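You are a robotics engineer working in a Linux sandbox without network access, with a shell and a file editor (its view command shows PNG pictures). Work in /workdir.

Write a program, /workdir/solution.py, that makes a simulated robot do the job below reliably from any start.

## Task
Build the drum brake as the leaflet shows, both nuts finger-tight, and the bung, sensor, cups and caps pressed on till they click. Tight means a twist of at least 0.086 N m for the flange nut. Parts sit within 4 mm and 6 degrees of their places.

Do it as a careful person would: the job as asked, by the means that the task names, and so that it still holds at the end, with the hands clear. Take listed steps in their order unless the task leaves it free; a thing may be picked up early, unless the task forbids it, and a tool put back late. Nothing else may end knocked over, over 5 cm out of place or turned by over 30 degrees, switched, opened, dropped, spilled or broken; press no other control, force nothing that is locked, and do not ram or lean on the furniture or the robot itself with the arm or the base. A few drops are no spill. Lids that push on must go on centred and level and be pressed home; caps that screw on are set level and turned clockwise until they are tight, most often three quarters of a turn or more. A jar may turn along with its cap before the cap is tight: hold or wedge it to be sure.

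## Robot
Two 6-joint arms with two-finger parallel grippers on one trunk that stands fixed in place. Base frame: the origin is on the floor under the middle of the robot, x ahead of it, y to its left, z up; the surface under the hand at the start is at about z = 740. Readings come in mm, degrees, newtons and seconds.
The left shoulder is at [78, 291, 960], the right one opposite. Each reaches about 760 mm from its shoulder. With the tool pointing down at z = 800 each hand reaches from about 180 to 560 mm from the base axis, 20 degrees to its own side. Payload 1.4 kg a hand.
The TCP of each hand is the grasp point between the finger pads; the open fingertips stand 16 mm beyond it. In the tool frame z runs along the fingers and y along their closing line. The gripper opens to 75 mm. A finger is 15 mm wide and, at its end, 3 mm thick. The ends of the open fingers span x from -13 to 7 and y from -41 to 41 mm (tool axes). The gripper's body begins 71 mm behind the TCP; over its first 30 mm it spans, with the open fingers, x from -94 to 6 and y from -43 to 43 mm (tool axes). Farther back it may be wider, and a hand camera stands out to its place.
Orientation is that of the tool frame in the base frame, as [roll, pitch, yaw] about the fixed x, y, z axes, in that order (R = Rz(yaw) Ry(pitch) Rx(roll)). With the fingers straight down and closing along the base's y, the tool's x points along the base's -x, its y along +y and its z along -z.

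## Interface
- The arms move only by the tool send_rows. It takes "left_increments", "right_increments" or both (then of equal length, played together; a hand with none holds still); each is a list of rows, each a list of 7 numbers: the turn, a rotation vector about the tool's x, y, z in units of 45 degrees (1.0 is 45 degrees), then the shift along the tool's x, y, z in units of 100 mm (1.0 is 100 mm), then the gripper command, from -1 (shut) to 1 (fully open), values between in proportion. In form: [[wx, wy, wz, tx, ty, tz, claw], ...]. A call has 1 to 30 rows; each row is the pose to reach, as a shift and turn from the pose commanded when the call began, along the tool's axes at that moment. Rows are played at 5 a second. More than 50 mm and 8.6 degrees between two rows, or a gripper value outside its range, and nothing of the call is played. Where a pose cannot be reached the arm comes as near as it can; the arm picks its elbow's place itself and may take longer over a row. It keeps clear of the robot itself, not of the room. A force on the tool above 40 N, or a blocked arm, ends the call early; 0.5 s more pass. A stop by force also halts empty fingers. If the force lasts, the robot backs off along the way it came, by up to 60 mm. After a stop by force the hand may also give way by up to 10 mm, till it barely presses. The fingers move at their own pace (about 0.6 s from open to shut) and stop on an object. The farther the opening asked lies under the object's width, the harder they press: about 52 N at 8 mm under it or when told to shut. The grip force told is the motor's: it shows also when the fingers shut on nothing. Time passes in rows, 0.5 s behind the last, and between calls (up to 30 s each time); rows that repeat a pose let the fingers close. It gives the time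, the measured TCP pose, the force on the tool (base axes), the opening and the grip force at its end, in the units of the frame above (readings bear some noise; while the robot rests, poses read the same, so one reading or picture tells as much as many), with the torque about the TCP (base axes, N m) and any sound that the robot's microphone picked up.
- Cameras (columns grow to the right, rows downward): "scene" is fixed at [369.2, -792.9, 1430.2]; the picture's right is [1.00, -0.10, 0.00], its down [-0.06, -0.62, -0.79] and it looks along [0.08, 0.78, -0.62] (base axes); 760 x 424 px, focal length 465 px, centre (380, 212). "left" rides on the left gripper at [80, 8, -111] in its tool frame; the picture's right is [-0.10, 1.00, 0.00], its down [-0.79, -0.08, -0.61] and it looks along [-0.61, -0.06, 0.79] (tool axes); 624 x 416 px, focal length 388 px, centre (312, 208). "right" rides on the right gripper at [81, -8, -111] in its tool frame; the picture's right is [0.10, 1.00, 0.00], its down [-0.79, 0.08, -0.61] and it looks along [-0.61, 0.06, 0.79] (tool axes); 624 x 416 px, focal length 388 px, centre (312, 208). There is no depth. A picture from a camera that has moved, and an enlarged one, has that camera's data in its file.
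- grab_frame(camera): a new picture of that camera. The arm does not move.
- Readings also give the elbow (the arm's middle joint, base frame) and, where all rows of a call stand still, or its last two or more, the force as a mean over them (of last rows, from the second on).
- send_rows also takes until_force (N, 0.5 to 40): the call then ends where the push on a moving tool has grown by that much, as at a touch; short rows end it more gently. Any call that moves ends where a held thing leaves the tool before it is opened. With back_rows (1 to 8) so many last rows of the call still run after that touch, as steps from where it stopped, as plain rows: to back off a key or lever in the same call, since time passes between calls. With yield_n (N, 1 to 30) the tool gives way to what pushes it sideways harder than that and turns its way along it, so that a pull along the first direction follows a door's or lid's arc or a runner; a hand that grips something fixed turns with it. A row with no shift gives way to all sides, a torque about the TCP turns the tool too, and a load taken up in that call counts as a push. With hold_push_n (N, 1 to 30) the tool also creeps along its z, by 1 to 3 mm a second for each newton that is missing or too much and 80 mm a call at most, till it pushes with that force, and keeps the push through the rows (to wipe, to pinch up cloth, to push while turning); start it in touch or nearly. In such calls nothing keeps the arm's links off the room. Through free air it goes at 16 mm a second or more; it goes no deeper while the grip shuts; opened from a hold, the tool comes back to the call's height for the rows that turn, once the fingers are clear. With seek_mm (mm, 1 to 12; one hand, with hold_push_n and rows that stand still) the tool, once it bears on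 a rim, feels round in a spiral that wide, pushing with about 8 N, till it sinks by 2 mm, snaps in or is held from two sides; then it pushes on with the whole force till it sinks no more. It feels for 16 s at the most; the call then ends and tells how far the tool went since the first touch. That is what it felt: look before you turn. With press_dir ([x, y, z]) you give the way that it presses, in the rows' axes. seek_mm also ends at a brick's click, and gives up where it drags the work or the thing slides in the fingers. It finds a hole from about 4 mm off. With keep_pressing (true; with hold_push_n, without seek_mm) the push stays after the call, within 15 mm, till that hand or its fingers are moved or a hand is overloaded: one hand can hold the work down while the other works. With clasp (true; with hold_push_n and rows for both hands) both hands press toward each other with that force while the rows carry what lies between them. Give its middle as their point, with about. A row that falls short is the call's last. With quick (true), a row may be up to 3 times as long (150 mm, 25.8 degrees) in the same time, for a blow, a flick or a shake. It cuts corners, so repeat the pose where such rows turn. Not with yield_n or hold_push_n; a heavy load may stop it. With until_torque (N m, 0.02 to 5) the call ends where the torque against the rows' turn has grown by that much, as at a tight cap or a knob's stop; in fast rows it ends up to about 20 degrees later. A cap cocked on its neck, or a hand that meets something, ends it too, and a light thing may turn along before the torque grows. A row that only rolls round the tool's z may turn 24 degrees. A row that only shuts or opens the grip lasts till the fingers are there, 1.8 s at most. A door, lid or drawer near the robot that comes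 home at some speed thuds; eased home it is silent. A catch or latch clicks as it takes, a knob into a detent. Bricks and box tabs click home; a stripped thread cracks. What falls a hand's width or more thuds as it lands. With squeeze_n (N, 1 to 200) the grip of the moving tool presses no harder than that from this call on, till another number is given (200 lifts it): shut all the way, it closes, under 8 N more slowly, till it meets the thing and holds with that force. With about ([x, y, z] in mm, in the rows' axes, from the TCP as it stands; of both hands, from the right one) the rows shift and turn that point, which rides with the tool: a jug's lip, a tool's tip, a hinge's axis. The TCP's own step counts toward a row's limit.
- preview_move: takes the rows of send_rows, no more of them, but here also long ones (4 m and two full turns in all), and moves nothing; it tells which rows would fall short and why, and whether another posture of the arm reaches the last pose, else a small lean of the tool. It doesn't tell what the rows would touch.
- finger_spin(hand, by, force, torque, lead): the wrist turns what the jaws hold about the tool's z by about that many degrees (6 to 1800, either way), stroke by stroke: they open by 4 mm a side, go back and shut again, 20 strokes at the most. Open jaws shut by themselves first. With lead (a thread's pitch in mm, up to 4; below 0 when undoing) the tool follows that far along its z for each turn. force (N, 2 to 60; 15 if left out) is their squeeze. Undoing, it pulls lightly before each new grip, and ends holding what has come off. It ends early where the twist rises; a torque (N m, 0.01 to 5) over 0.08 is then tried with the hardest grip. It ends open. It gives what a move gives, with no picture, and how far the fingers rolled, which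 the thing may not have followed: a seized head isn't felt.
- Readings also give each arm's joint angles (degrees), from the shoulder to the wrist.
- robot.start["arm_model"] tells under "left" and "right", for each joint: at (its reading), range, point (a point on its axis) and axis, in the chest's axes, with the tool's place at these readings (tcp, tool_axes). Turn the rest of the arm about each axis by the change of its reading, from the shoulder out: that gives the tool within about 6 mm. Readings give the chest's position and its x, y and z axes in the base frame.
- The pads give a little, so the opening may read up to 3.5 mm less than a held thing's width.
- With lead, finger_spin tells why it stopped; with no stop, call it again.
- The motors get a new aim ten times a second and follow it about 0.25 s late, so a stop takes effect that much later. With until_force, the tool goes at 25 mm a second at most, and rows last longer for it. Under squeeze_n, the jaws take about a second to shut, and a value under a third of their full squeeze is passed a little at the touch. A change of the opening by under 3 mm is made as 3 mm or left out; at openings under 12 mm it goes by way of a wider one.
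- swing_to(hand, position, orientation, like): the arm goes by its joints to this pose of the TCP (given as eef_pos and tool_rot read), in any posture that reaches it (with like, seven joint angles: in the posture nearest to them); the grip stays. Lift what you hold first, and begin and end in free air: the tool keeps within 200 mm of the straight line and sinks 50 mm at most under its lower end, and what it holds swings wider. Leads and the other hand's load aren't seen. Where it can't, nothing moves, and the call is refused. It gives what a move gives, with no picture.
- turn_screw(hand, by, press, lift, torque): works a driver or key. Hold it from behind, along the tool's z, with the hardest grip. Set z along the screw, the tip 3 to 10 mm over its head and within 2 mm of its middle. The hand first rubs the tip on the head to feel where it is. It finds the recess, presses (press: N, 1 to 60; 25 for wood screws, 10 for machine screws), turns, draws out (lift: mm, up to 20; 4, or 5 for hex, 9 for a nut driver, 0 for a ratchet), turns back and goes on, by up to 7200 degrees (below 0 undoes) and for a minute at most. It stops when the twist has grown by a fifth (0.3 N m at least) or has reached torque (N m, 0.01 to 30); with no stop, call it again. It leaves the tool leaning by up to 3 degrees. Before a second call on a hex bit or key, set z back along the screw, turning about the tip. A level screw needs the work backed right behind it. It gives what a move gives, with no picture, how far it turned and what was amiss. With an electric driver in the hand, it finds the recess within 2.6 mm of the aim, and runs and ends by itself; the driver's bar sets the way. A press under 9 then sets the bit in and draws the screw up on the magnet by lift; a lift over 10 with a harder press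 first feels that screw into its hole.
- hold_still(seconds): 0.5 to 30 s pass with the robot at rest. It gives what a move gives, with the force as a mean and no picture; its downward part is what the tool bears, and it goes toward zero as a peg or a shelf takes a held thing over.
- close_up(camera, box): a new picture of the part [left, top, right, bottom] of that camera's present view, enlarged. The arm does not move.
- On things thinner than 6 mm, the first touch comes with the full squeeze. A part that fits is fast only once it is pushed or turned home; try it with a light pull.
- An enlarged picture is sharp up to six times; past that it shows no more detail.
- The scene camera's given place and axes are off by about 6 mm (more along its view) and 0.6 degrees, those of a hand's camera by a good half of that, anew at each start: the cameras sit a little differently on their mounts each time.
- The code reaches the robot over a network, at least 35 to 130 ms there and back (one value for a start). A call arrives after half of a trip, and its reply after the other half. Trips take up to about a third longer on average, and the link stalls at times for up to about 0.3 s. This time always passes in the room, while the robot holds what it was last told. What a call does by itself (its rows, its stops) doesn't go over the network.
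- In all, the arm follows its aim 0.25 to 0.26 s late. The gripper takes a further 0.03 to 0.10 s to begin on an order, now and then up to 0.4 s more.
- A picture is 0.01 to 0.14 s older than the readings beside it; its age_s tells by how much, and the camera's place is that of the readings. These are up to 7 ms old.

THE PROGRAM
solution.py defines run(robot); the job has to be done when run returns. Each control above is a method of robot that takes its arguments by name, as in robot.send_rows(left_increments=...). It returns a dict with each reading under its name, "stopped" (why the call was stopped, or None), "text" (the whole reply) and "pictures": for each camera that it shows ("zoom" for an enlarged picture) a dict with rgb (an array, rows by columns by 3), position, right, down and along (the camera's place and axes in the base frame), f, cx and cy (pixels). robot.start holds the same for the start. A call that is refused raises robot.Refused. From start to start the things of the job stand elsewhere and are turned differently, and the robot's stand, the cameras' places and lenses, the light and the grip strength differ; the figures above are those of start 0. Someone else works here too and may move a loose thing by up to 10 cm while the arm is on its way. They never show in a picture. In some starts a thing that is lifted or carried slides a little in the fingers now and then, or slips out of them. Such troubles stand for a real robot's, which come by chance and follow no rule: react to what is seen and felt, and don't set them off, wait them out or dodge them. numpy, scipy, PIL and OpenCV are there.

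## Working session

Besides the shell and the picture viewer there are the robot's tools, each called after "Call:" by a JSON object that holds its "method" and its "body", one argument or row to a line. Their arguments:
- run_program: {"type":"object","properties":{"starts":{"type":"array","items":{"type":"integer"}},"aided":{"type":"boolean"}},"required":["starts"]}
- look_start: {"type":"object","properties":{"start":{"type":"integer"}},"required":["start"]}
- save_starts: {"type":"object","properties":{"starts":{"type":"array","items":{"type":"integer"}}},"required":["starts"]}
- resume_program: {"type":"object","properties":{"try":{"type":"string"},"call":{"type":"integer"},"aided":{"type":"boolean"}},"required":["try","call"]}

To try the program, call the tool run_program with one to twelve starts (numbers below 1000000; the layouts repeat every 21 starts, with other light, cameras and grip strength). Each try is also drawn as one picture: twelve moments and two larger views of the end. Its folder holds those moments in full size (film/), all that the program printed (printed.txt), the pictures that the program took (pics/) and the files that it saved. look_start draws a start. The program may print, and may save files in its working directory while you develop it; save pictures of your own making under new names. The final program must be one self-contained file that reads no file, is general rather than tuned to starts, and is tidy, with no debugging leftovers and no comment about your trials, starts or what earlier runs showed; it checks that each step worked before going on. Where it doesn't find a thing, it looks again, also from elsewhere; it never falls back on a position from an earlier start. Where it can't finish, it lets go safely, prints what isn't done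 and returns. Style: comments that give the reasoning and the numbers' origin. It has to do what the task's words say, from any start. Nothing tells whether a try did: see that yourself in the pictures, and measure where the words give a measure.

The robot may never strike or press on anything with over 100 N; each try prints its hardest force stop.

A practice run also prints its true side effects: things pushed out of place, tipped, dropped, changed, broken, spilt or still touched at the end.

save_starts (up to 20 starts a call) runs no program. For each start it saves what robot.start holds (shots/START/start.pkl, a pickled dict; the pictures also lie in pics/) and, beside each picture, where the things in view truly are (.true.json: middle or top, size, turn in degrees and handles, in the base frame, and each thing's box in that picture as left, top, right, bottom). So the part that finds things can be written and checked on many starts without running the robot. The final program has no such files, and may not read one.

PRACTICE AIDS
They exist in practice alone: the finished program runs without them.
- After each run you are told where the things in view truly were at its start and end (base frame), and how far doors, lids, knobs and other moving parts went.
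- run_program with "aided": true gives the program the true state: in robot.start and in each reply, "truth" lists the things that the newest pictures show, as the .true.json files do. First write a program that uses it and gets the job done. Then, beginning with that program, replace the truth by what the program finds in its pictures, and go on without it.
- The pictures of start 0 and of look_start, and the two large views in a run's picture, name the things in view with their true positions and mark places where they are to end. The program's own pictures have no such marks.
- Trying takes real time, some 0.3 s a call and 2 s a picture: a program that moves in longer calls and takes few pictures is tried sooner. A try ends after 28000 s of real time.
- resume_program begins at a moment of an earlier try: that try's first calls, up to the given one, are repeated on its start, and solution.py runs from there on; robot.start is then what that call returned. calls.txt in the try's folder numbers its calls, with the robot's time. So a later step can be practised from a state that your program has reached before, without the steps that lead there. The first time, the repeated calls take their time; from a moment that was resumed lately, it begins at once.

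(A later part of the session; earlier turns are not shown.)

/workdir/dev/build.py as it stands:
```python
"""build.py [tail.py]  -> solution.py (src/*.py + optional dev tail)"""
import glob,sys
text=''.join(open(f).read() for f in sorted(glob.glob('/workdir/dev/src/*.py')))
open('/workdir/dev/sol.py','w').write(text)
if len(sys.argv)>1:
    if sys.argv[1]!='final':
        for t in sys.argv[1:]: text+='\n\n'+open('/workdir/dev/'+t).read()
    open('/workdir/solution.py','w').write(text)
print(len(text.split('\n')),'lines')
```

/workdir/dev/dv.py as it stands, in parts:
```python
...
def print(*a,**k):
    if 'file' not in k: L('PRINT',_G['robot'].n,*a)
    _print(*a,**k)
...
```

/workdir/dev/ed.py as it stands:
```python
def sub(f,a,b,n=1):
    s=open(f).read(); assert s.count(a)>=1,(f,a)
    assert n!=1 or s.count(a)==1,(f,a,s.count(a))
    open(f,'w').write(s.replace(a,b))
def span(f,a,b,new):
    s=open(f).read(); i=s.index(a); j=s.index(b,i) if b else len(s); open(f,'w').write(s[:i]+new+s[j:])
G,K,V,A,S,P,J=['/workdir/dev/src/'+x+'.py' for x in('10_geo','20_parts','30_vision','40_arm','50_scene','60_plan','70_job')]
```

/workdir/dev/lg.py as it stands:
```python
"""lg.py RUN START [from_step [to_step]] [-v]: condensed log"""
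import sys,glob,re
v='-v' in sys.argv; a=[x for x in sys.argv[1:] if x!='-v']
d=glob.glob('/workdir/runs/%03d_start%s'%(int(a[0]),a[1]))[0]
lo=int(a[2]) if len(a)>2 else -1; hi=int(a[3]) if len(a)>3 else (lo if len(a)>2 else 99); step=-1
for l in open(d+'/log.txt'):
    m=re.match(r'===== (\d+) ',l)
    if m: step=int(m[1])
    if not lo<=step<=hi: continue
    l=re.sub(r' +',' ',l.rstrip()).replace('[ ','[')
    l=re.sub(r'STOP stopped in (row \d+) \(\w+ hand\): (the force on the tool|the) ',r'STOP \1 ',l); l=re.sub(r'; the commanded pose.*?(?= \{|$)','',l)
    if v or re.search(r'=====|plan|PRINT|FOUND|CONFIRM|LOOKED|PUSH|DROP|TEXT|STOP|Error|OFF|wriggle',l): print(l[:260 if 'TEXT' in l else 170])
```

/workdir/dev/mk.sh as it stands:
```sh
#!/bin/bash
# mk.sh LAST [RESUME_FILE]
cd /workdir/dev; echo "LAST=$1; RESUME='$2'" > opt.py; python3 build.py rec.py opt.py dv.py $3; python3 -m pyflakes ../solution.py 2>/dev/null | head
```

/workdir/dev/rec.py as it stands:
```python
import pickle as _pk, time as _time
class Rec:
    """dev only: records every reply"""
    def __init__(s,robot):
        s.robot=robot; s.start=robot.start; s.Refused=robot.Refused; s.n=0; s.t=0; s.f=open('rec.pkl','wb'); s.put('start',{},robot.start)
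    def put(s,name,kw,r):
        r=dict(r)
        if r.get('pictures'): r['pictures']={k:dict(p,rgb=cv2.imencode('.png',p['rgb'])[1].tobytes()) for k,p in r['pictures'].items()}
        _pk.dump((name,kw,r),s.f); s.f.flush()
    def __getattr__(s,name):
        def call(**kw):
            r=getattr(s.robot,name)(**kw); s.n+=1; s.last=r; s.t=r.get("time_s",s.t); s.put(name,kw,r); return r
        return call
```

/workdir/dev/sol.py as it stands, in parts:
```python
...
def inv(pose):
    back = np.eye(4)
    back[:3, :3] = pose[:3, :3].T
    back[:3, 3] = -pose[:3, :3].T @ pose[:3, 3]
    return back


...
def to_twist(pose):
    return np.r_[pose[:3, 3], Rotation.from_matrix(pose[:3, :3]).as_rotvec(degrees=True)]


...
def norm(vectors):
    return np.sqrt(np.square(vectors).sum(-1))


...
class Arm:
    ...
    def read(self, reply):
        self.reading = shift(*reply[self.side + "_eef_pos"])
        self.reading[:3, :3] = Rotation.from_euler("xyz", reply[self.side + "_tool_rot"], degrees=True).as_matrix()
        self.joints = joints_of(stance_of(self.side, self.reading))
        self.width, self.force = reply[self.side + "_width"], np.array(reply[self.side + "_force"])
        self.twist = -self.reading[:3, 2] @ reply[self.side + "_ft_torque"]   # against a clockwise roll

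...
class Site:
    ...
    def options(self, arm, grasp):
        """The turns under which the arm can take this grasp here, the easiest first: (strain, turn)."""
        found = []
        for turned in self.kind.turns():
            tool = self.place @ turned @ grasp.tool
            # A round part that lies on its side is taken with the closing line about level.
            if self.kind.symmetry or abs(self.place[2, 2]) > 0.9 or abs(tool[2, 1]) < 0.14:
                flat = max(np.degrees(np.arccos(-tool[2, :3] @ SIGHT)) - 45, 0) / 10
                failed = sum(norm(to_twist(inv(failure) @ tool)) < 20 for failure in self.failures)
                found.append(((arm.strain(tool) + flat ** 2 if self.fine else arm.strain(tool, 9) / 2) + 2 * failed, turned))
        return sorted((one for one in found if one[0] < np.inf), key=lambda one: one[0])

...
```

```bash
cd /workdir/dev; python3 - <<'EOF'
from ed import *
sub(P,"norm(to_twist(inv(failure) @ tool)) < 20 for","norm(to_twist(inv(failure) @ tool) / (80, 80, 80, 20, 20, 20)) < 1 for")
EOF
./mk.sh 20; cat > chk.py <<'EOF'
"""poor man's pyflakes: undefined global names, unused top-level names"""
import ast,builtins,sys,re
src=open('/workdir/dev/sol.py').read(); t=ast.parse(src)
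import symtable
top=symtable.symtable(src,'s','exec'); G={s.get_name() for s in top.get_symbols() if s.is_assigned() or s.is_imported() or s.is_namespace()}
def walk(tb):
    for s in tb.get_symbols():
        if s.is_global() and s.get_name() not in G and not hasattr(builtins,s.get_name()): print('undefined',s.get_name(),'in',tb.get_name())
        if tb.get_type()=='function' and s.is_local() and s.is_assigned() and not s.is_referenced() and not s.is_parameter() and s.get_name()!='_' and not any(s.get_name() in c.get_identifiers() for c in tb.get_children()) : print('unused local',s.get_name(),'in',tb.get_name())
    for c in tb.get_children(): walk(c)
walk(top)
for n in G:
    if len(re.findall(r'\b'+n+r'\b',src))<2: print('unused',n)
defs={n.name for n in ast.walk(t) if isinstance(n,ast.FunctionDef)}
for n in defs:
    if len(re.findall(r'\b'+n+r'\b',src))<2: print('unused def',n)
EOF
python3 chk.py
```

```text
2118 lines
unused local section in band
unused local wire in spring_shape
unused local back in slope
unused local drawn_in in way_over
unused local tips in wishes
unused local middle in views
unused local arm in confirm
unused local with_tray in lose
unused local some in hand_pieces
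unused local steps in opening
unused local off in sits
unused local points in sits
unused local done in open_steps
unused wrap
unused run
unused def wrap
unused def __radd__
unused def run
unused def __len__
unused def __add__
```

Call:
{"method": "run_program", "body": {
  "starts": [1,2,3,4,10,17]
}}

```text
start 1: the program ran to its end; ended at 875 s after 535 calls; force stops 0; side effects: none; picture: runs/031_start1/film.png
truly, at the start (base frame, mm): wheel cylinder middle [398.0, 240.0, 757.0], turned -89.0 degrees; anchor block middle [471.0, 382.0, 749.0], turned -110.0 degrees; anchor cover plate middle [540.0, 403.0, 754.0], turned -92.0 degrees; leading brake shoe middle [524.0, 176.0, 756.0], turned -84.0 degrees; green hold-down spring middle [559.0, -255.0, 747.0], turned -66.0 degrees; trailing brake shoe middle [510.0, -89.0, 756.0], turned -107.0 degrees; green hold-down spring middle [615.0, -249.0, 747.0], turned -63.0 degrees; handbrake lever middle [689.0, 399.0, 760.0], turned -2.0 degrees; adjuster pawl middle [655.0, 402.0, 760.0], turned -2.0 degrees; adjuster strut middle [592.0, 401.0, 757.0], turned -92.0 degrees; red return spring middle [757.0, -275.0, 746.0], turned -87.0 degrees; blue return spring middle [689.0, -283.0, 746.0], turned -99.0 degrees; spring cup middle [443.0, -276.0, 744.0], turned -62.0 degrees; teal pivot cap middle [465.0, -218.0, 745.0], turned -80.0 degrees; flange nut middle [344.0, 105.0, 746.0], turned -68.0 degrees; spring cup middle [545.0, -330.0, 744.0], turned -73.0 degrees
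truly, at the end (base frame, mm): wheel cylinder middle [607.0, 40.0, 787.0], turned 90.0 degrees; anchor block middle [457.0, 40.0, 777.0], turned 90.0 degrees; anchor cover plate middle [457.0, 40.0, 788.0], turned -90.0 degrees; leading brake shoe middle [533.0, 103.0, 784.0], turned -91.0 degrees; green hold-down spring middle [535.0, 121.0, 793.0], turned -64.0 degrees; trailing brake shoe middle [533.0, -23.0, 784.0], turned -89.0 degrees; green hold-down spring middle [535.0, -42.0, 793.0], turned 29.0 degrees; handbrake lever middle [689.0, 399.0, 760.0], turned -2.0 degrees; adjuster pawl middle [655.0, 402.0, 760.0], turned -2.0 degrees; adjuster strut middle [592.0, 401.0, 757.0], turned -92.0 degrees; red return spring middle [757.0, -275.0, 746.0], turned -87.0 degrees; blue return spring middle [689.0, -283.0, 746.0], turned -99.0 degrees; spring cup middle [535.0, 119.0, 805.0], turned -46.0 degrees; teal pivot cap middle [465.0, -218.0, 745.0], turned -80.0 degrees; flange nut middle [457.0, 55.0, 795.0], turned -54.0 degrees; spring cup middle [545.0, -330.0, 744.0], turned -73.0 degrees
spring cup: it isn't where it was seen
Stopped: the spring cup couldn't be fitted.
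Not fitted: spring cup, pawl, handbrake lever, strut, red spring, blue spring, pivot cap, pivot cap.

start 2: the program ran to its end; ended at 767 s after 474 calls; force stops 0; side effects: none; picture: runs/031_start2/film.png
truly, at the start (base frame, mm): wheel cylinder middle [340.0, 223.0, 757.0], turned -111.0 degrees; anchor block middle [413.0, 352.0, 749.0], turned -61.0 degrees; anchor cover plate middle [565.0, 380.0, 754.0], turned -71.0 degrees; leading brake shoe middle [534.0, 201.0, 756.0], turned -110.0 degrees; green hold-down spring middle [429.0, -129.0, 747.0], turned -71.0 degrees; trailing brake shoe middle [553.0, -117.0, 756.0], turned -119.0 degrees; green hold-down spring middle [391.0, -278.0, 747.0], turned -100.0 degrees; handbrake lever middle [705.0, 429.0, 760.0], turned 19.0 degrees; adjuster pawl middle [673.0, 420.0, 760.0], turned 19.0 degrees; adjuster strut middle [614.0, 397.0, 757.0], turned -71.0 degrees; red return spring middle [650.0, -323.0, 746.0], turned -62.0 degrees; blue return spring middle [567.0, -264.0, 746.0], turned -83.0 degrees; spring cup middle [418.0, -215.0, 744.0], turned -88.0 degrees; teal pivot cap middle [364.0, -69.0, 745.0], turned -99.0 degrees; flange nut middle [316.0, 4.0, 746.0], turned -82.0 degrees; spring cup middle [464.0, -324.0, 744.0], turned -59.0 degrees
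truly, at the end (base frame, mm): wheel cylinder middle [606.0, 40.0, 787.0], turned -91.0 degrees; anchor block middle [457.0, 40.0, 777.0], turned -89.0 degrees; anchor cover plate middle [457.0, 40.0, 788.0], turned -91.0 degrees; leading brake shoe middle [533.0, 103.0, 784.0], turned -89.0 degrees; green hold-down spring middle [535.0, 121.0, 793.0], turned -113.0 degrees; trailing brake shoe middle [533.0, -23.0, 784.0], turned -90.0 degrees; green hold-down spring middle [394.0, -279.0, 747.0], turned -99.0 degrees; handbrake lever middle [705.0, 429.0, 760.0], turned 19.0 degrees; adjuster pawl middle [673.0, 420.0, 760.0], turned 19.0 degrees; adjuster strut middle [614.0, 397.0, 757.0], turned -71.0 degrees; red return spring middle [650.0, -323.0, 746.0], turned -62.0 degrees; blue return spring middle [567.0, -264.0, 746.0], turned -83.0 degrees; spring cup middle [418.0, -215.0, 744.0], turned -88.0 degrees; teal pivot cap middle [364.0, -69.0, 745.0], turned -99.0 degrees; flange nut middle [457.0, 55.0, 795.0], turned -49.0 degrees; spring cup middle [464.0, -324.0, 744.0], turned -59.0 degrees
hold-down spring: it has slipped out of the fingers
^^^^^
  File "solution.py", line 1366, in sight
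    found = scene.search(arm, picture, [kind for kind in kinds if kind not in (NUT, CUP)], fallen)
  File "solution.py", line 1257, in search
    for wish in [wish for kind in kinds for wish in wishes(kind, fallen)]:
                                                    ~~~~~~^^^^^^^^^^^^^^
  File "solution.py", line 1135, in wishes
    tips = [(0, angle) for angle in range(0, kind.rolls + 1, 30)] + [(12, 0), (-12, 0), (0, 12), (0, -12)] * (kind.size > 20)
                                                                    ~~~~~~~~~~~~~~~~~~~~~~~~~~~~~~~~~~~~~~~^~~~~~~~~~~~~~~~~~
TypeError: can't multiply sequence by non-int of type 'numpy.bool'

start 3: the program ran to its end; ended at 294 s after 164 calls; force stops 1, the hardest at 40 N; side effects: none; picture: runs/031_start3/film.png
truly, at the start (base frame, mm): wheel cylinder middle [344.0, 241.0, 757.0], turned -102.0 degrees; anchor block middle [333.0, 346.0, 749.0], turned -57.0 degrees; anchor cover plate middle [456.0, 365.0, 754.0], turned -88.0 degrees; leading brake shoe middle [555.0, 181.0, 756.0], turned -124.0 degrees; green hold-down spring middle [545.0, -263.0, 747.0], turned -109.0 degrees; trailing brake shoe middle [506.0, -134.0, 756.0], turned -77.0 degrees; green hold-down spring middle [531.0, -357.0, 747.0], turned -101.0 degrees; handbrake lever middle [605.0, 371.0, 760.0], turned 2.0 degrees; adjuster pawl middle [571.0, 372.0, 760.0], turned 2.0 degrees; adjuster strut middle [508.0, 367.0, 757.0], turned -88.0 degrees; red return spring middle [725.0, -254.0, 746.0], turned -84.0 degrees; blue return spring middle [660.0, -261.0, 746.0], turned -123.0 degrees; spring cup middle [391.0, -289.0, 744.0], turned -114.0 degrees; teal pivot cap middle [318.0, -113.0, 745.0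], turned -88.0 degrees; flange nut middle [338.0, -10.0, 746.0], turned -100.0 degrees; spring cup middle [435.0, -294.0, 744.0], turned -60.0 degrees
truly, at the end (base frame, mm): wheel cylinder middle [607.0, 40.0, 785.0], turned -90.0 degrees; anchor cover plate middle [456.0, 365.0, 754.0], turned -88.0 degrees; leading brake shoe middle [555.0, 181.0, 756.0], turned -124.0 degrees; green hold-down spring middle [545.0, -263.0, 747.0], turned -109.0 degrees; trailing brake shoe middle [506.0, -134.0, 756.0], turned -77.0 degrees; green hold-down spring middle [531.0, -357.0, 747.0], turned -101.0 degrees; handbrake lever middle [605.0, 371.0, 760.0], turned 2.0 degrees; adjuster pawl middle [571.0, 372.0, 760.0], turned 2.0 degrees; adjuster strut middle [508.0, 367.0, 757.0], turned -88.0 degrees; red return spring middle [725.0, -254.0, 746.0], turned -84.0 degrees; blue return spring middle [660.0, -261.0, 746.0], turned -123.0 degrees; spring cup middle [391.0, -289.0, 744.0], turned -114.0 degrees; teal pivot cap middle [318.0, -113.0, 745.0], turned -88.0 degrees; flange nut middle [338.0, -10.0, 746.0], turned -100.0 degrees; spring cup middle [435.0, -294.0, 744.0], turned -60.0 degrees; teal pivot cap middle [447.0, -255.0, 745.0], turned -70.0 degrees
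wheel cylinder: it didn't stay on its seat
^^^^^
  File "solution.py", line 1366, in sight
    found = scene.search(arm, picture, [kind for kind in kinds if kind not in (NUT, CUP)], fallen)
  File "solution.py", line 1257, in search
    for wish in [wish for kind in kinds for wish in wishes(kind, fallen)]:
                                                    ~~~~~~^^^^^^^^^^^^^^
  File "solution.py", line 1135, in wishes
    tips = [(0, angle) for angle in range(0, kind.rolls + 1, 30)] + [(12, 0), (-12, 0), (0, 12), (0, -12)] * (kind.size > 20)
                                                                    ~~~~~~~~~~~~~~~~~~~~~~~~~~~~~~~~~~~~~~~^~~~~~~~~~~~~~~~~~
TypeError: can't multiply sequence by non-int of type 'numpy.bool'

start 4: the program ran to its end; ended at 1474 s after 997 calls; force stops 1, the hardest at 46 N; side effects: none; picture: runs/031_start4/film.png
truly, at the start (base frame, mm): wheel cylinder middle [387.0, 199.0, 757.0], turned -107.0 degrees; anchor block middle [419.0, 331.0, 749.0], turned -88.0 degrees; anchor cover plate middle [515.0, 376.0, 754.0], turned -62.0 degrees; leading brake shoe middle [628.0, 167.0, 756.0], turned -114.0 degrees; green hold-down spring middle [491.0, -264.0, 747.0], turned -97.0 degrees; trailing brake shoe middle [593.0, -117.0, 756.0], turned -76.0 degrees; green hold-down spring middle [391.0, -294.0, 747.0], turned -107.0 degrees; handbrake lever middle [645.0, 448.0, 760.0], turned 28.0 degrees; adjuster pawl middle [615.0, 433.0, 760.0], turned 28.0 degrees; adjuster strut middle [560.0, 401.0, 757.0], turned -62.0 degrees; red return spring middle [602.0, -263.0, 746.0], turned -92.0 degrees; blue return spring middle [662.0, -248.0, 746.0], turned -117.0 degrees; spring cup middle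 [562.0, -314.0, 744.0], turned -80.0 degrees; teal pivot cap middle [428.0, -132.0, 745.0], turned -96.0 degrees; flange nut middle [396.0, 39.0, 746.0], turned -98.0 degrees; spring cup middle [428.0, -201.0, 744.0], turned -82.0 degrees
truly, at the end (base frame, mm): wheel cylinder middle [607.0, 40.0, 785.0], turned -90.0 degrees; anchor block middle [457.0, 40.0, 777.0], turned 90.0 degrees; anchor cover plate middle [457.0, 40.0, 788.0], turned -90.0 degrees; leading brake shoe middle [532.0, 102.0, 784.0], turned -91.0 degrees; green hold-down spring middle [534.0, -42.0, 793.0], turned 65.0 degrees; trailing brake shoe middle [533.0, -23.0, 784.0], turned -90.0 degrees; handbrake lever middle [540.0, -12.0, 793.0], turned -90.0 degrees; adjuster pawl middle [566.0, 86.0, 793.0], turned -90.0 degrees; adjuster strut middle [563.0, 38.0, 793.0], turned -89.0 degrees; red return spring middle [583.0, 40.0, 795.0], turned 90.0 degrees; blue return spring middle [478.0, 40.0, 792.0], turned -90.0 degrees; spring cup middle [535.0, -39.0, 805.0], turned -62.0 degrees; teal pivot cap middle [584.0, -20.0, 797.0], turned -79.0 degrees; flange nut middle [457.0, 55.0, 795.0], turned 169.0 degrees; spring cup middle [535.0, 119.0, 805.0], turned -81.0 degrees; teal pivot cap middle [583.0, 99.0, 797.0], turned 9.0 degrees
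The brake is built.

start 10: the program ran to its end; ended at 1291 s after 782 calls; force stops 0; side effects: none; picture: runs/031_start10/film.png
truly, at the start (base frame, mm): wheel cylinder middle [360.0, 226.0, 757.0], turned -63.0 degrees; anchor block middle [398.0, 355.0, 749.0], turned -57.0 degrees; anchor cover plate middle [541.0, 362.0, 754.0], turned -71.0 degrees; leading brake shoe middle [522.0, 211.0, 756.0], turned -100.0 degrees; green hold-down spring middle [420.0, -172.0, 747.0], turned -102.0 degrees; trailing brake shoe middle [537.0, -121.0, 756.0], turned -95.0 degrees; green hold-down spring middle [387.0, -255.0, 747.0], turned -96.0 degrees; handbrake lever middle [682.0, 411.0, 760.0], turned 19.0 degrees; adjuster pawl middle [649.0, 402.0, 760.0], turned 19.0 degrees; adjuster strut middle [590.0, 379.0, 757.0], turned -71.0 degrees; red return spring middle [644.0, -292.0, 746.0], turned -100.0 degrees; blue return spring middle [571.0, -281.0, 746.0], turned -77.0 degrees; spring cup middle [468.0, -202.0, 744.0], turned -127.0 degrees; teal pivot cap middle [326.0, -85.0, 745.0], turned -86.0 degrees; flange nut middle [381.0, 111.0, 746.0], turned -56.0 degrees; spring cup middle [491.0, -369.0, 744.0], turned -118.0 degrees
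truly, at the end (base frame, mm): wheel cylinder middle [607.0, 40.0, 785.0], turned 91.0 degrees; anchor cover plate middle [457.0, 40.0, 788.0], turned -90.0 degrees; leading brake shoe middle [532.0, 103.0, 784.0], turned -90.0 degrees; trailing brake shoe middle [533.0, -23.0, 784.0], turned -90.0 degrees; green hold-down spring middle [534.0, -42.0, 793.0], turned -21.0 degrees; handbrake lever middle [540.0, -12.0, 793.0], turned -90.0 degrees; adjuster pawl middle [567.0, 88.0, 793.0], turned -90.0 degrees; adjuster strut middle [564.0, 41.0, 793.0], turned -90.0 degrees; red return spring middle [584.0, 41.0, 795.0], turned -90.0 degrees; blue return spring middle [479.0, 41.0, 792.0], turned -90.0 degrees; spring cup middle [535.0, 119.0, 805.0], turned -125.0 degrees; teal pivot cap middle [583.0, 101.0, 797.0], turned 4.0 degrees; spring cup middle [535.0, -39.0, 805.0], turned 107.0 degrees; teal pivot cap middle [584.0, -20.0, 797.0], turned -31.0 degrees; flange nut middle [457.0, 25.0, 795.0], turned -114.0 degrees; yellow inspection bung middle [511.0, 18.0, 777.0], turned -165.0 degrees
The brake is built.

start 17: the program ran to its end; ended at 1446 s after 886 calls; force stops 0; side effects: none; picture: runs/031_start17/film.png
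truly, at the start (base frame, mm): wheel cylinder middle [364.0, 201.0, 757.0], turned -110.0 degrees; anchor block middle [385.0, 323.0, 749.0], turned -106.0 degrees; anchor cover plate middle [468.0, 358.0, 754.0], turned -89.0 degrees; leading brake shoe middle [554.0, 208.0, 756.0], turned -108.0 degrees; trailing brake shoe middle [522.0, -125.0, 756.0], turned -85.0 degrees; green hold-down spring middle [618.0, -294.0, 747.0], turned -72.0 degrees; handbrake lever middle [616.0, 361.0, 760.0], turned 1.0 degrees; adjuster pawl middle [583.0, 363.0, 760.0], turned 1.0 degrees; adjuster strut middle [520.0, 359.0, 757.0], turned -89.0 degrees; red return spring middle [690.0, -290.0, 746.0], turned -101.0 degrees; blue return spring middle [553.0, -301.0, 746.0], turned -97.0 degrees; spring cup middle [480.0, -210.0, 744.0], turned -77.0 degrees; teal pivot cap middle [336.0, -67.0, 745.0], turned -111.0 degrees; flange nut middle [386.0, 118.0, 746.0], turned -96.0 degrees; spring cup middle [414.0, -252.0, 744.0], turned -65.0 degrees; teal pivot cap middle [357.0, -101.0, 745.0], turned -111.0 degrees
truly, at the end (base frame, mm): wheel cylinder middle [607.0, 40.0, 785.0], turned -90.0 degrees; anchor cover plate middle [457.0, 40.0, 788.0], turned 89.0 degrees; leading brake shoe middle [533.0, 103.0, 784.0], turned -90.0 degrees; trailing brake shoe middle [533.0, -23.0, 784.0], turned -90.0 degrees; green hold-down spring middle [536.0, -41.0, 793.0], turned 17.0 degrees; handbrake lever middle [540.0, -12.0, 793.0], turned -91.0 degrees; adjuster pawl middle [568.0, 87.0, 793.0], turned -90.0 degrees; adjuster strut middle [565.0, 40.0, 793.0], turned -90.0 degrees; red return spring middle [584.0, 40.0, 795.0], turned -91.0 degrees; blue return spring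 middle [480.0, 40.0, 792.0], turned -91.0 degrees; spring cup middle [535.0, -39.0, 805.0], turned 146.0 degrees; teal pivot cap middle [584.0, -20.0, 797.0], turned -111.0 degrees; spring cup middle [535.0, 119.0, 805.0], turned 159.0 degrees; teal pivot cap middle [584.0, 101.0, 797.0], turned -86.0 degrees; wheel speed sensor middle [508.0, 69.0, 787.0], turned 151.0 degrees; yellow inspection bung middle [511.0, 18.0, 777.0], turned -162.0 degrees
The brake is built.
```

```bash
cd /workdir/dev; for s in 1 2 3 4 10 17; do tail -1 /workdir/runs/031_start$s/log.txt; done; python3 lg.py 31 3 3 3 -v | cut -c1-170 | head -70
```

```text
#### end call 535 t 875.1 cpu 128 rss 283
#### end call 474 t 766.6 cpu 91 rss 284
#### end call 164 t 293.9 cpu 92 rss 282
#### end call 997 t 1474.0 cpu 177 rss 283
#### end call 782 t 1290.6 cpu 167 rss 282
#### end call 886 t 1446.4 cpu 193 rss 283
===== 3 wheel cylinder
plan wheel cylinder [337.3 248.4 740.0] 168 0 left cost 5.7 lean 27 w26 in 0 out 0 (array([7.9, -25.6, -99.7]), array([20.9, -17.0, -64.9])) (46, 46)
137 travel l by [-116.1 217.8 -5.1] miss [-0.1 0.3 0.1] 0.3 f[-0.5 -1.1 0.9] w46.2
 see wheel cyli q0.73 moved [-3.2 -0.7 -0.7 0.3 -0.2 0.5]
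139 glide l by [-0.5 -10.4 -32.4] miss [1.0 0.5 0.9] 0.7 f[0.1 0.1 1.0] w46.2
 see wheel cyli q0.71
141 glide l by [-0.5 -0.5 -25.8] miss [-0.2 -1.5 -0.6] 0.5 f[0.3 0.7 0.3] w46.2 {'until_force': 9.0}
142 send l [334.5 252.7 773.6] r-95 tw0.05 f[1.2 -0.4 1.3] w24.8 STOP row 1 passed its limit at 40 N (the readings are from after the
143 glide l by [0.0 0.0 40.0] miss [-4.4 0.4 -2.4] 0.8 f[0.7 -0.1 -4.1] w24.8 {'until_force': 20.0}
 see wheel cyli q0.67
145 travel l by [267.3 -198.0 12.9] miss [0.4 -0.0 6.7] 0.7 f[-5.0 2.8 5.3] w24.8
 see backing pl q0.17
 see wheel cyli q0.73
 OFF [0.8 -0.1 28.9 -0.8 -0.7 -0.1]
147 glide l by [-0.4 -0.4 -18.8] miss [-4.4 2.0 -5.0] 1.3 f[-4.2 3.4 3.0] w24.8
 see backing pl q0.71 moved [5.1 -0.7 -0.2 -0.2 -0.7 0.1]
 see wheel cyli q0.65
 OFF [-10.2 3.1 4.4 0.3 2.0 0.0]
149 wriggle l by [9.0 -2.7 -3.5] miss [2.1 -0.6 -1.1] 0.3 f[-5.3 3.4 -0.5] w24.8
 see backing pl q0.68 moved [3.0 -0.2 0.4 -0.1 -0.3 0.0]
 see wheel cyli q0.67
 OFF [-0.9 -0.6 -1.0 -0.1 0.2 0.1]
151 glide l by [0.9 0.6 3.0] miss [0.2 -1.4 -1.3] 0.3 f[2.2 -2.4 -2.9] w24.8 {'until_force': 12}
152 wriggle l by [-0.3 1.4 -2.7] miss [0.5 -1.4 1.9] 0.3 f[3.6 -2.4 1.5] w24.8
 see backing pl q0.67 moved [1.4 -0.9 0.6 -0.1 -0.2 -0.1]
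 see wheel cyli q0.68
 OFF [-0.9 -0.5 -0.9 -0.4 0.3 -0.2]
 see backing pl q0.67
 see wheel cyli q0.67
 OFF [-0.9 -0.5 -0.8 -0.5 0.2 -0.2]
155 send l [599.2 53.1 799.6] r-60 tw0.04 f[3.2 -1.9 -0.5] w45.9
156 glide l by [0.0 0.0 45.0] miss [-0.1 1.3 1.3] 1.3 f[-3.3 1.2 -0.6] w45.9
 see backing pl q0.04
 see wheel cyli q0.45 moved [15.9 -6.3 12.8 2.1 -1.6 1.0]
 OFF [13.1 -5.9 10.7 1.8 -1.0 0.8]
158 travel l by [-26.3 39.6 55.9] miss [-1.2 -0.9 -3.7] 0.5 f[3.3 -1.4 -0.3] w45.9
 see backing pl q0.58 moved [-2.7 1.5 0.6 0.2 0.4 -0.1]
 see wheel cyli q0.11
 OFF [13.4 -6.0 10.6 1.8 -1.0 0.9]
160 travel l by [-26.6 -56.9 2.4] miss [0.6 0.0 -0.7] 0.3 f[-4.2 2.6 -0.8] w45.9
 see backing pl q0.64 moved [-2.3 2.4 -1.1 0.3 0.5 0.2]
 see wheel cyli q0.09
 OFF [13.5 -6.2 10.6 1.8 -1.0 0.8]
CONFIRM wheel cylinder False [615.6 42.6 795.3] 1 2
PRINT 161 wheel cylinder: it didn't stay on its seat
162 travel l by [-22.8 48.5 -15.8] miss [-2.2 -1.2 -2.9] 0.8 f[3.3 -1.6 0.0] w45.9
 see backing pl q0.65 moved [-3.3 -2.9 -0.2 -0.2 0.3 -0.5]
164 travel l by [-234.6 291.3 49.9] miss [-0.4 -1.5 -1.3] 0.3 f[0.6 0.1 0.1] w45.9
Traceback (most recent call last):
 File "solution.py", line 2113, in run
 try: _run(robot)
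 ~~~~^^^^^^^
 File "solution.py", line 2000, in run
 job.build()
 ~~~~~~~~~^^
 File "solution.py", line 1982, in build
 if not self.fit(kind, seat):
 ~~~~~~~~^^^^^^^^^^^^
 File "solution.py", line 2051, in g
 r=f(s,*a,**k)
 File "solution.py", line 1960, in fit
 self.finder.look_for(lost)
 ~~~~~~~~~~~~~~~~~~~~^^^^^^
 File "solution.py", line 2051, in g
 r=f(s,*a,**k)
 File "solution.py", line 1415, in look_for
 found = choose(self.sight(*view, [kind] if fallen else missing(scene.things), fallen), scene.things)
 ~~~~~~~~~~^^^^^^^^^^^^^^^^^^^^^^^^^^^^^^^^^^^^^^^^^^^^^^^^^^^^^^^^^^^^
 File "solution.py", line 1366, in sight
 found = scene.search(arm, picture, [kind for kind in kinds if kind not in (NUT, CUP)], fallen)
```

```bash
cd /workdir/dev; python3 lg.py 31 1 3 3 -v | cut -c1-150 | tail -32;  python3 lg.py 31 2 3 3 -v | cut -c1-150 | tail -32
```

```text
 see backing pl q0.63 moved [-0.4 -0.6 -0.8 -0.1 -0.0 -0.1]
 see wheel cyli q0.73
 OFF [0.5 0.0 3.8 0.1 0.3 0.2]
149 glide l by [-0.5 -0.0 -1.8] miss [0.3 -1.4 1.3] 0.7 f[2.7 1.1 4.5] w25.2 {'until_force': 12}
150 wriggle l by [-0.5 1.7 -5.3] miss [0.2 -1.7 4.5] 1.0 f[0.8 1.0 6.4] w25.2
 see backing pl q0.62 moved [-1.0 -1.5 -1.3 -0.1 0.1 -0.2]
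 see wheel cyli q0.72
 OFF [1.2 -0.6 3.9 -1.5 0.1 -0.0]
152 wriggle l by [-1.2 -0.3 -5.9] miss [1.8 0.5 4.4] 0.7 f[-5.5 3.9 9.0] w25.2
 see backing pl q0.64 moved [0.4 0.7 -1.3 -0.0 -0.0 0.1]
 see wheel cyli q0.71
 OFF [1.6 -0.4 3.7 -0.1 -0.5 -0.5]
154 wriggle l by [-1.4 0.3 -5.7] miss [0.5 0.3 1.4] 0.5 f[-7.1 6.6 14.1] w25.2
 see backing pl q0.63 moved [-1.1 0.6 -3.5 0.1 0.3 0.1]
 see wheel cyli q0.72
 OFF [1.9 -0.4 3.3 -0.1 -0.8 -0.2]
156 wriggle l by [-1.4 0.3 -5.3] miss [0.8 -2.0 3.9] 0.7 f[-3.3 6.5 18.9] w25.2
 see backing pl q0.62 moved [-1.2 -1.3 -1.5 -0.1 0.1 -0.2]
 see wheel cyli q0.72
 OFF [2.1 -0.7 3.6 -0.4 -0.2 -0.3]
158 send l [602.8 48.0 805.4] r109 tw-0.11 f[-6.1 3.6 3.8] w25.2
159 send l [602.9 47.9 806.5] r109 tw-0.04 f[-5.4 3.6 1.5] w25.2
 see backing pl q0.65 moved [-0.1 1.0 1.0 -0.0 0.1 0.1]
 see wheel cyli q0.71
 OFF [1.8 -0.5 4.0 0.8 0.0 0.2]
161 send l [602.9 46.8 806.5] r109 tw-0.00 f[-0.3 0.7 -0.1] w46.1
162 glide l by [0.0 0.0 45.0] miss [0.2 -0.5 -6.9] 0.6 f[-1.6 0.3 -0.8] w46.1
 see backing pl q0.62 moved [0.9 0.1 1.1 -0.1 -0.2 0.0]
 see wheel cyli q0.79 moved [-0.7 0.7 1.1 -0.1 -5.3 -0.3]
 OFF [1.2 0.2 1.0 0.7 -5.2 -0.1]
===== True [array([1.2, 0.2, 1.0, 0.7, -5.2, -0.1])]
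#### ckpt call 163 step 4 t 260.0 cpu 57 rss 283
 see backing pl q0.59 moved [-0.7 -0.2 -1.0 -0.0 0.1 -0.1]
 see wheel cyli q0.75
 OFF [2.2 -0.5 3.5 -0.4 0.1 -0.1]
162 glide l by [-2.2 0.5 -1.5] miss [1.6 -1.1 1.8] 0.6 f[2.8 0.0 3.3] w25.0 {'until_force': 12}
163 wriggle l by [-1.7 0.9 -5.8] miss [1.1 -0.6 4.0] 0.8 f[-0.3 1.7 6.9] w25.0
 see backing pl q0.58 moved [-0.9 -0.3 -1.5 -0.0 0.1 -0.1]
 see wheel cyli q0.75
 OFF [2.2 -0.6 3.7 -0.6 -0.6 -0.1]
165 wriggle l by [-1.9 0.2 -5.7] miss [1.6 -0.7 4.6] 0.6 f[-3.8 3.8 8.9] w25.0
 see backing pl q0.59 moved [-0.5 -0.2 -0.9 -0.0 0.1 -0.1]
 see wheel cyli q0.75
 OFF [2.3 -0.7 3.6 -0.5 -0.3 -0.2]
167 wriggle l by [-2.1 0.4 -5.6] miss [0.7 -0.2 1.5] 0.8 f[-2.4 4.8 13.0] w25.0
 see backing pl q0.57 moved [-1.7 0.1 -2.6 0.1 0.4 -0.0]
 see wheel cyli q0.74
 OFF [2.6 -0.7 2.7 -0.7 -0.8 -0.2]
169 wriggle l by [-2.1 0.2 -4.6] miss [1.7 -0.2 3.1] 0.9 f[-3.0 4.8 14.1] w25.0
 see backing pl q0.58 moved [-0.6 0.3 -1.0 0.0 0.2 -0.0]
 see wheel cyli q0.75
 OFF [2.6 -0.8 2.3 -0.5 -0.9 -0.2]
171 send l [598.0 45.7 804.2] r107 tw-0.10 f[-0.7 2.9 4.0] w25.0
172 send l [597.9 45.7 804.7] r107 tw-0.12 f[-0.1 2.1 2.1] w25.0
 see backing pl q0.59
 see wheel cyli q0.75
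 OFF [2.4 -0.6 3.9 -0.0 -1.0 0.0]
174 send l [592.9 47.1 803.4] r107 tw-0.03 f[-3.4 0.5 0.8] w46.1
175 glide l by [0.0 0.0 45.0] miss [-0.1 -0.1 -5.0] 0.9 f[-1.5 0.4 -2.3] w46.1
 see backing pl q0.62 moved [1.1 0.4 0.9 -0.1 -0.2 0.0]
 see wheel cyli q0.77 moved [-2.2 0.8 1.8 0.1 -3.9 -1.1]
 OFF [0.2 0.2 1.9 0.1 -4.8 -1.0]
===== True [array([0.2, 0.2, 1.9, 0.1, -4.8, -1.0])]
#### ckpt call 176 step 4 t 289.8 cpu 63 rss 284
```

```bash
cd /workdir/dev; cat ov.py; python3 lg.py 31 1 3 3 -v | cut -c1-150 | head -18;  python3 lg.py 31 2 3 3 -v | cut -c1-150 | head -20; ls /workdir/runs/031_start1/film; python3 ov.py 31 1 163 160
```

```text
import sys,glob,cv2,u
d=glob.glob('/workdir/runs/%03d_start%s'%(int(sys.argv[1]),sys.argv[2]))[0]
ims=[cv2.imread(d+'/o_%04d.jpg'%int(n))[...,::-1] for n in sys.argv[3:]]
u.mont(ims,'a',2 if len(ims)<=4 else 3,1 if len(ims)<=4 else .75,sys.argv[3:])
===== 3 wheel cylinder
plan wheel cylinder [394.1 243.4 740.0] 2 0 left cost 3.6 lean 20 w26 in 0 out 0 (array([-17.3, 10.1, -67.0]), array([16.4, -11.4, 108.5])) (46, 46)
133 travel l by [-52.9 194.1 1.6] miss [0.0 -0.6 1.3] 0.5 f[-0.2 -0.2 0.9] w46.1
 see wheel cyli q0.75 moved [-3.2 0.1 -0.8 -0.1 0.3 -0.5]
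135 glide l by [-7.5 6.7 -34.8] miss [-1.6 -0.6 0.9] 0.5 f[0.6 0.6 0.7] w46.1
 see wheel cyli q0.73
137 glide l by [1.8 0.2 -26.2] miss [0.1 -0.1 -1.4] 0.2 f[-0.8 -0.5 1.3] w46.1 {'until_force': 9.0}
138 glide l by [-0.1 0.1 0.7] miss [0.1 0.0 -0.6] 0.0 f[-1.3 0.5 0.0] w46.1
139 send l [395.8 243.1 772.5] r-68 tw-0.01 f[-0.6 -0.3 1.9] w26.3
140 glide l by [0.0 0.0 40.0] miss [2.0 -1.6 -5.6] 0.8 f[1.8 -1.4 -3.6] w25.2 {'until_force': 20.0}
 see wheel cyli q0.75 moved [-0.3 1.0 -0.7 0.1 -0.2 -0.3]
143 travel l by [204.1 -194.3 16.8] miss [-5.6 3.1 -6.7] 1.8 f[4.3 -1.7 -2.6] w25.2
 see backing pl q0.76 moved [3.0 0.0 2.0 -0.4 -0.5 0.1]
 see wheel cyli q0.75
 OFF [-9.1 3.8 12.6 1.9 1.5 -0.5]
145 glide l by [8.2 -2.6 -2.7] miss [1.9 -1.7 3.8] 0.3 f[-4.9 1.5 -2.7] w25.2
 see backing pl q0.68 moved [1.3 -0.4 0.0 -0.2 -0.4 0.0]
 see wheel cyli q0.71
===== 3 wheel cylinder
plan wheel cylinder [333.0 221.9 740.0] 160 0 left cost 3.0 lean 23 w26 in 0 out 0 (array([1.9, -23.1, 62.9]), array([17.6, -15.3, 108.5])) (46, 46)
148 travel l by [-121.0 190.8 -2.1] miss [-0.6 -0.2 0.6] 1.2 f[-0.4 0.2 1.5] w46.1
 see wheel cyli q0.77 moved [-2.7 3.8 -0.7 0.0 -0.1 0.0]
150 glide l by [-0.5 -4.7 -33.5] miss [0.8 0.8 0.6] 0.6 f[-0.4 -0.7 1.7] w46.1
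 see wheel cyli q0.75
152 glide l by [-0.4 -0.6 -25.6] miss [-1.1 0.3 -0.7] 0.3 f[0.0 0.4 0.5] w46.1 {'until_force': 9.0}
153 send l [328.7 225.4 773.6] r61 tw-0.01 f[-1.3 0.5 3.7] w25.0
154 glide l by [0.0 0.0 40.0] miss [0.2 2.6 -3.0] 1.1 f[-0.7 0.4 -4.1] w25.0 {'until_force': 20.0}
 see wheel cyli q0.80 moved [-0.2 -1.2 -0.4 0.7 -0.3 -0.2]
156 travel l by [268.1 -182.6 13.1] miss [-6.4 3.1 -4.6] 1.7 f[1.2 -0.8 -1.8] w25.0
 see backing pl q0.76 moved [2.1 1.4 0.6 -0.3 -0.2 0.1]
 see wheel cyli q0.74
 OFF [-9.1 2.4 16.6 1.5 1.2 -0.2]
158 glide l by [8.4 -1.4 -6.7] miss [2.7 1.1 -1.5] 0.6 f[-5.5 1.0 -2.4] w25.0
 see backing pl q0.59
 see wheel cyli q0.75
 OFF [2.8 2.0 8.5 0.7 0.3 0.2]
160 wriggle l by [-2.9 -1.7 -7.5] miss [1.6 -0.5 1.3] 0.4 f[-5.7 2.0 -0.5] w25.0
 see backing pl q0.59 moved [-0.7 -0.2 -1.0 -0.0 0.1 -0.1]
00_0s.png
01_47s.png
02_72s.png
03_112s.png
04_166s.png
05_209s.png
06_288s.png
07_359s.png
08_500s.png
09_691s.png
10_767s.png
11_875s.png
```

View /workdir/v/a.png

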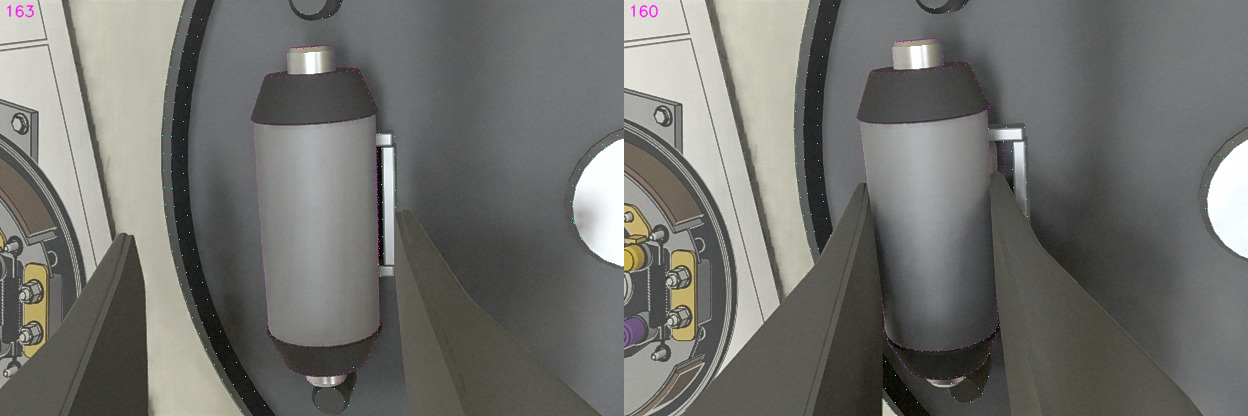

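```bash
cd /workdir/dev; python3 ov.py 31 1 136 141 144 148
```

```text
(no output)
```

View /workdir/v/a.png

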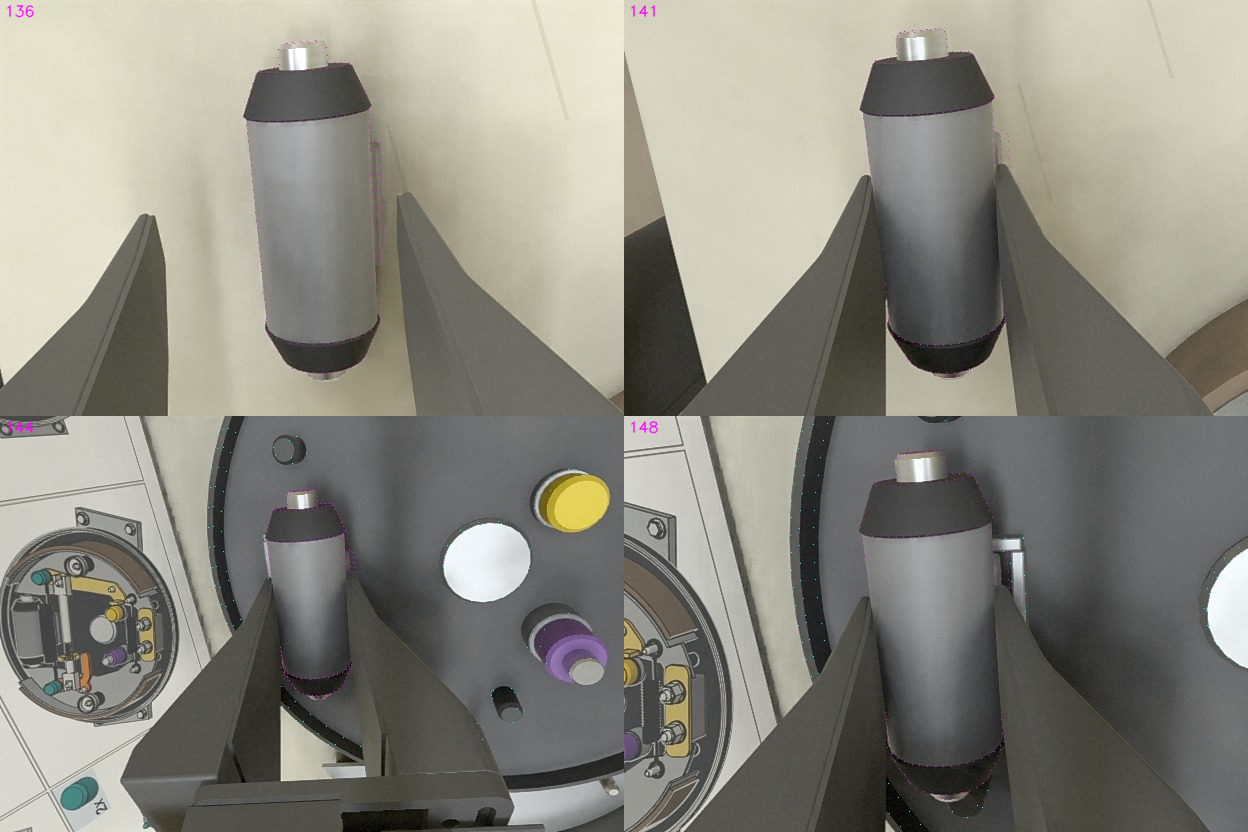

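```bash
cd /workdir/dev; cat replay.py; cat rp.py; python3 ov.py 31 3 146 157; ls /tmp/d7_*.pkl | wc -l
```

```text
"""replay.py RUN START: re-executes a run's own solution on its recorded replies; saves every measure to /tmp/meas_RUN_START.pkl"""
import sys,os,glob,pickle,types,tempfile,numpy as np
from rp import records,dec
run,start=int(sys.argv[1]),int(sys.argv[2]); R=records(run,start); d=glob.glob('/workdir/runs/%03d_start%d'%(run,start))[0]
os.chdir(tempfile.mkdtemp())
class Done(BaseException): pass
class Rb:
    start=dec(R[0][2]); i=0
    class Refused(Exception): pass
    def __getattr__(s,name):
        def call(**k):
            s.i+=1
            if s.i>=len(R): raise Done
            assert R[s.i][0]==name,(s.i,name,R[s.i][0]); return dec(R[s.i][2])
        return call
m=types.ModuleType('solution'); sys.modules['solution']=m
exec(compile(open(d+'/solution.py').read(),'s','exec'),m.__dict__)
out=[]; rb=Rb(); f=m.Scene.measure
def g(s,arm,pic,thing,*a,**k):
    before=m.inv(arm.camera)@thing.place; slope=thing.slope()-m.carry(m.inv(thing.place)@arm.tool)@arm.slope(); cov=slope@s.belief.cov@slope.T
    q=f(s,arm,pic,thing,*a,**k)
    out.append(dict(n=m._G['robot'].n,i=rb.i,kind=thing.kind.name,before=before,cov=cov,pose=m.inv(arm.camera)@thing.place,camera=arm.camera,white=arm.white,mount=arm.mount,width=arm.width,q=q,held=bool(thing.holder),
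       others=[(t.kind.name,m.inv(arm.camera)@t.place) for t in s.things if t is not thing]))
    return q
m.Scene.measure=g
try: m.run(rb)
except Done: pass
pickle.dump(out,open('/tmp/meas_%d_%d.pkl'%(run,start),'wb')); print(len(out),'measures')
"""replay helpers"""
from sol import *
import pickle,glob,u,time
np.set_printoptions(suppress=True,precision=2,linewidth=200)
def records(run,start):
    out=[]
    with open(glob.glob('/workdir/runs/%03d_start%d/rec.pkl'%(run,start))[0],'rb') as f:
        while True:
            try: out.append(pickle.load(f))
            except Exception: break
    return out
def dec(r):
    r=dict(r)
    if r.get('pictures'): r['pictures']={k:dict(p,rgb=cv2.imdecode(np.frombuffer(p['rgb'],np.uint8),1)) for k,p in r['pictures'].items()}
    return r
def draw(pic,shape,pose,others=None,img=None,col=(255,0,255),scale=1,gamma=.7,most=400):
    if img is None:
        img=(255*(pic.rgb/255.)**gamma).astype(np.uint8)
        if scale!=1: img=cv2.resize(img,None,fx=scale,fy=scale,interpolation=cv2.INTER_CUBIC)
    e=Edges(pic,shape,pose,others,most)
    for x,y in np.round((e.pixels+.5)*scale-.5).astype(int): img[y,x]=col
    return img
K={k.name:k for k in STEPS+[TRAY,PLATE]}
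def measures(run,start,kind=None):
    R=records(run,start)
    for m in pickle.load(open('/tmp/meas_%d_%d.pkl'%(run,start),'rb')):
        if kind and m['kind']!=kind: continue
        m['pic']=Picture(next(iter(dec(R[m['i']][2])['pictures'].values())),m['white'])
        m['hand']=hand_shape(round(m['width'],1)).at(inv(m['mount']))
        m['around']=m['hand']+sum(K[n].shape.plain().at(p) for n,p in m['others'] if norm(p[:3,3]-m['pose'][:3,3])<170) if m['others'] and any(norm(p[:3,3]-m['pose'][:3,3])<170 for n,p in m['others']) else m['hand']
        yield m
11
```

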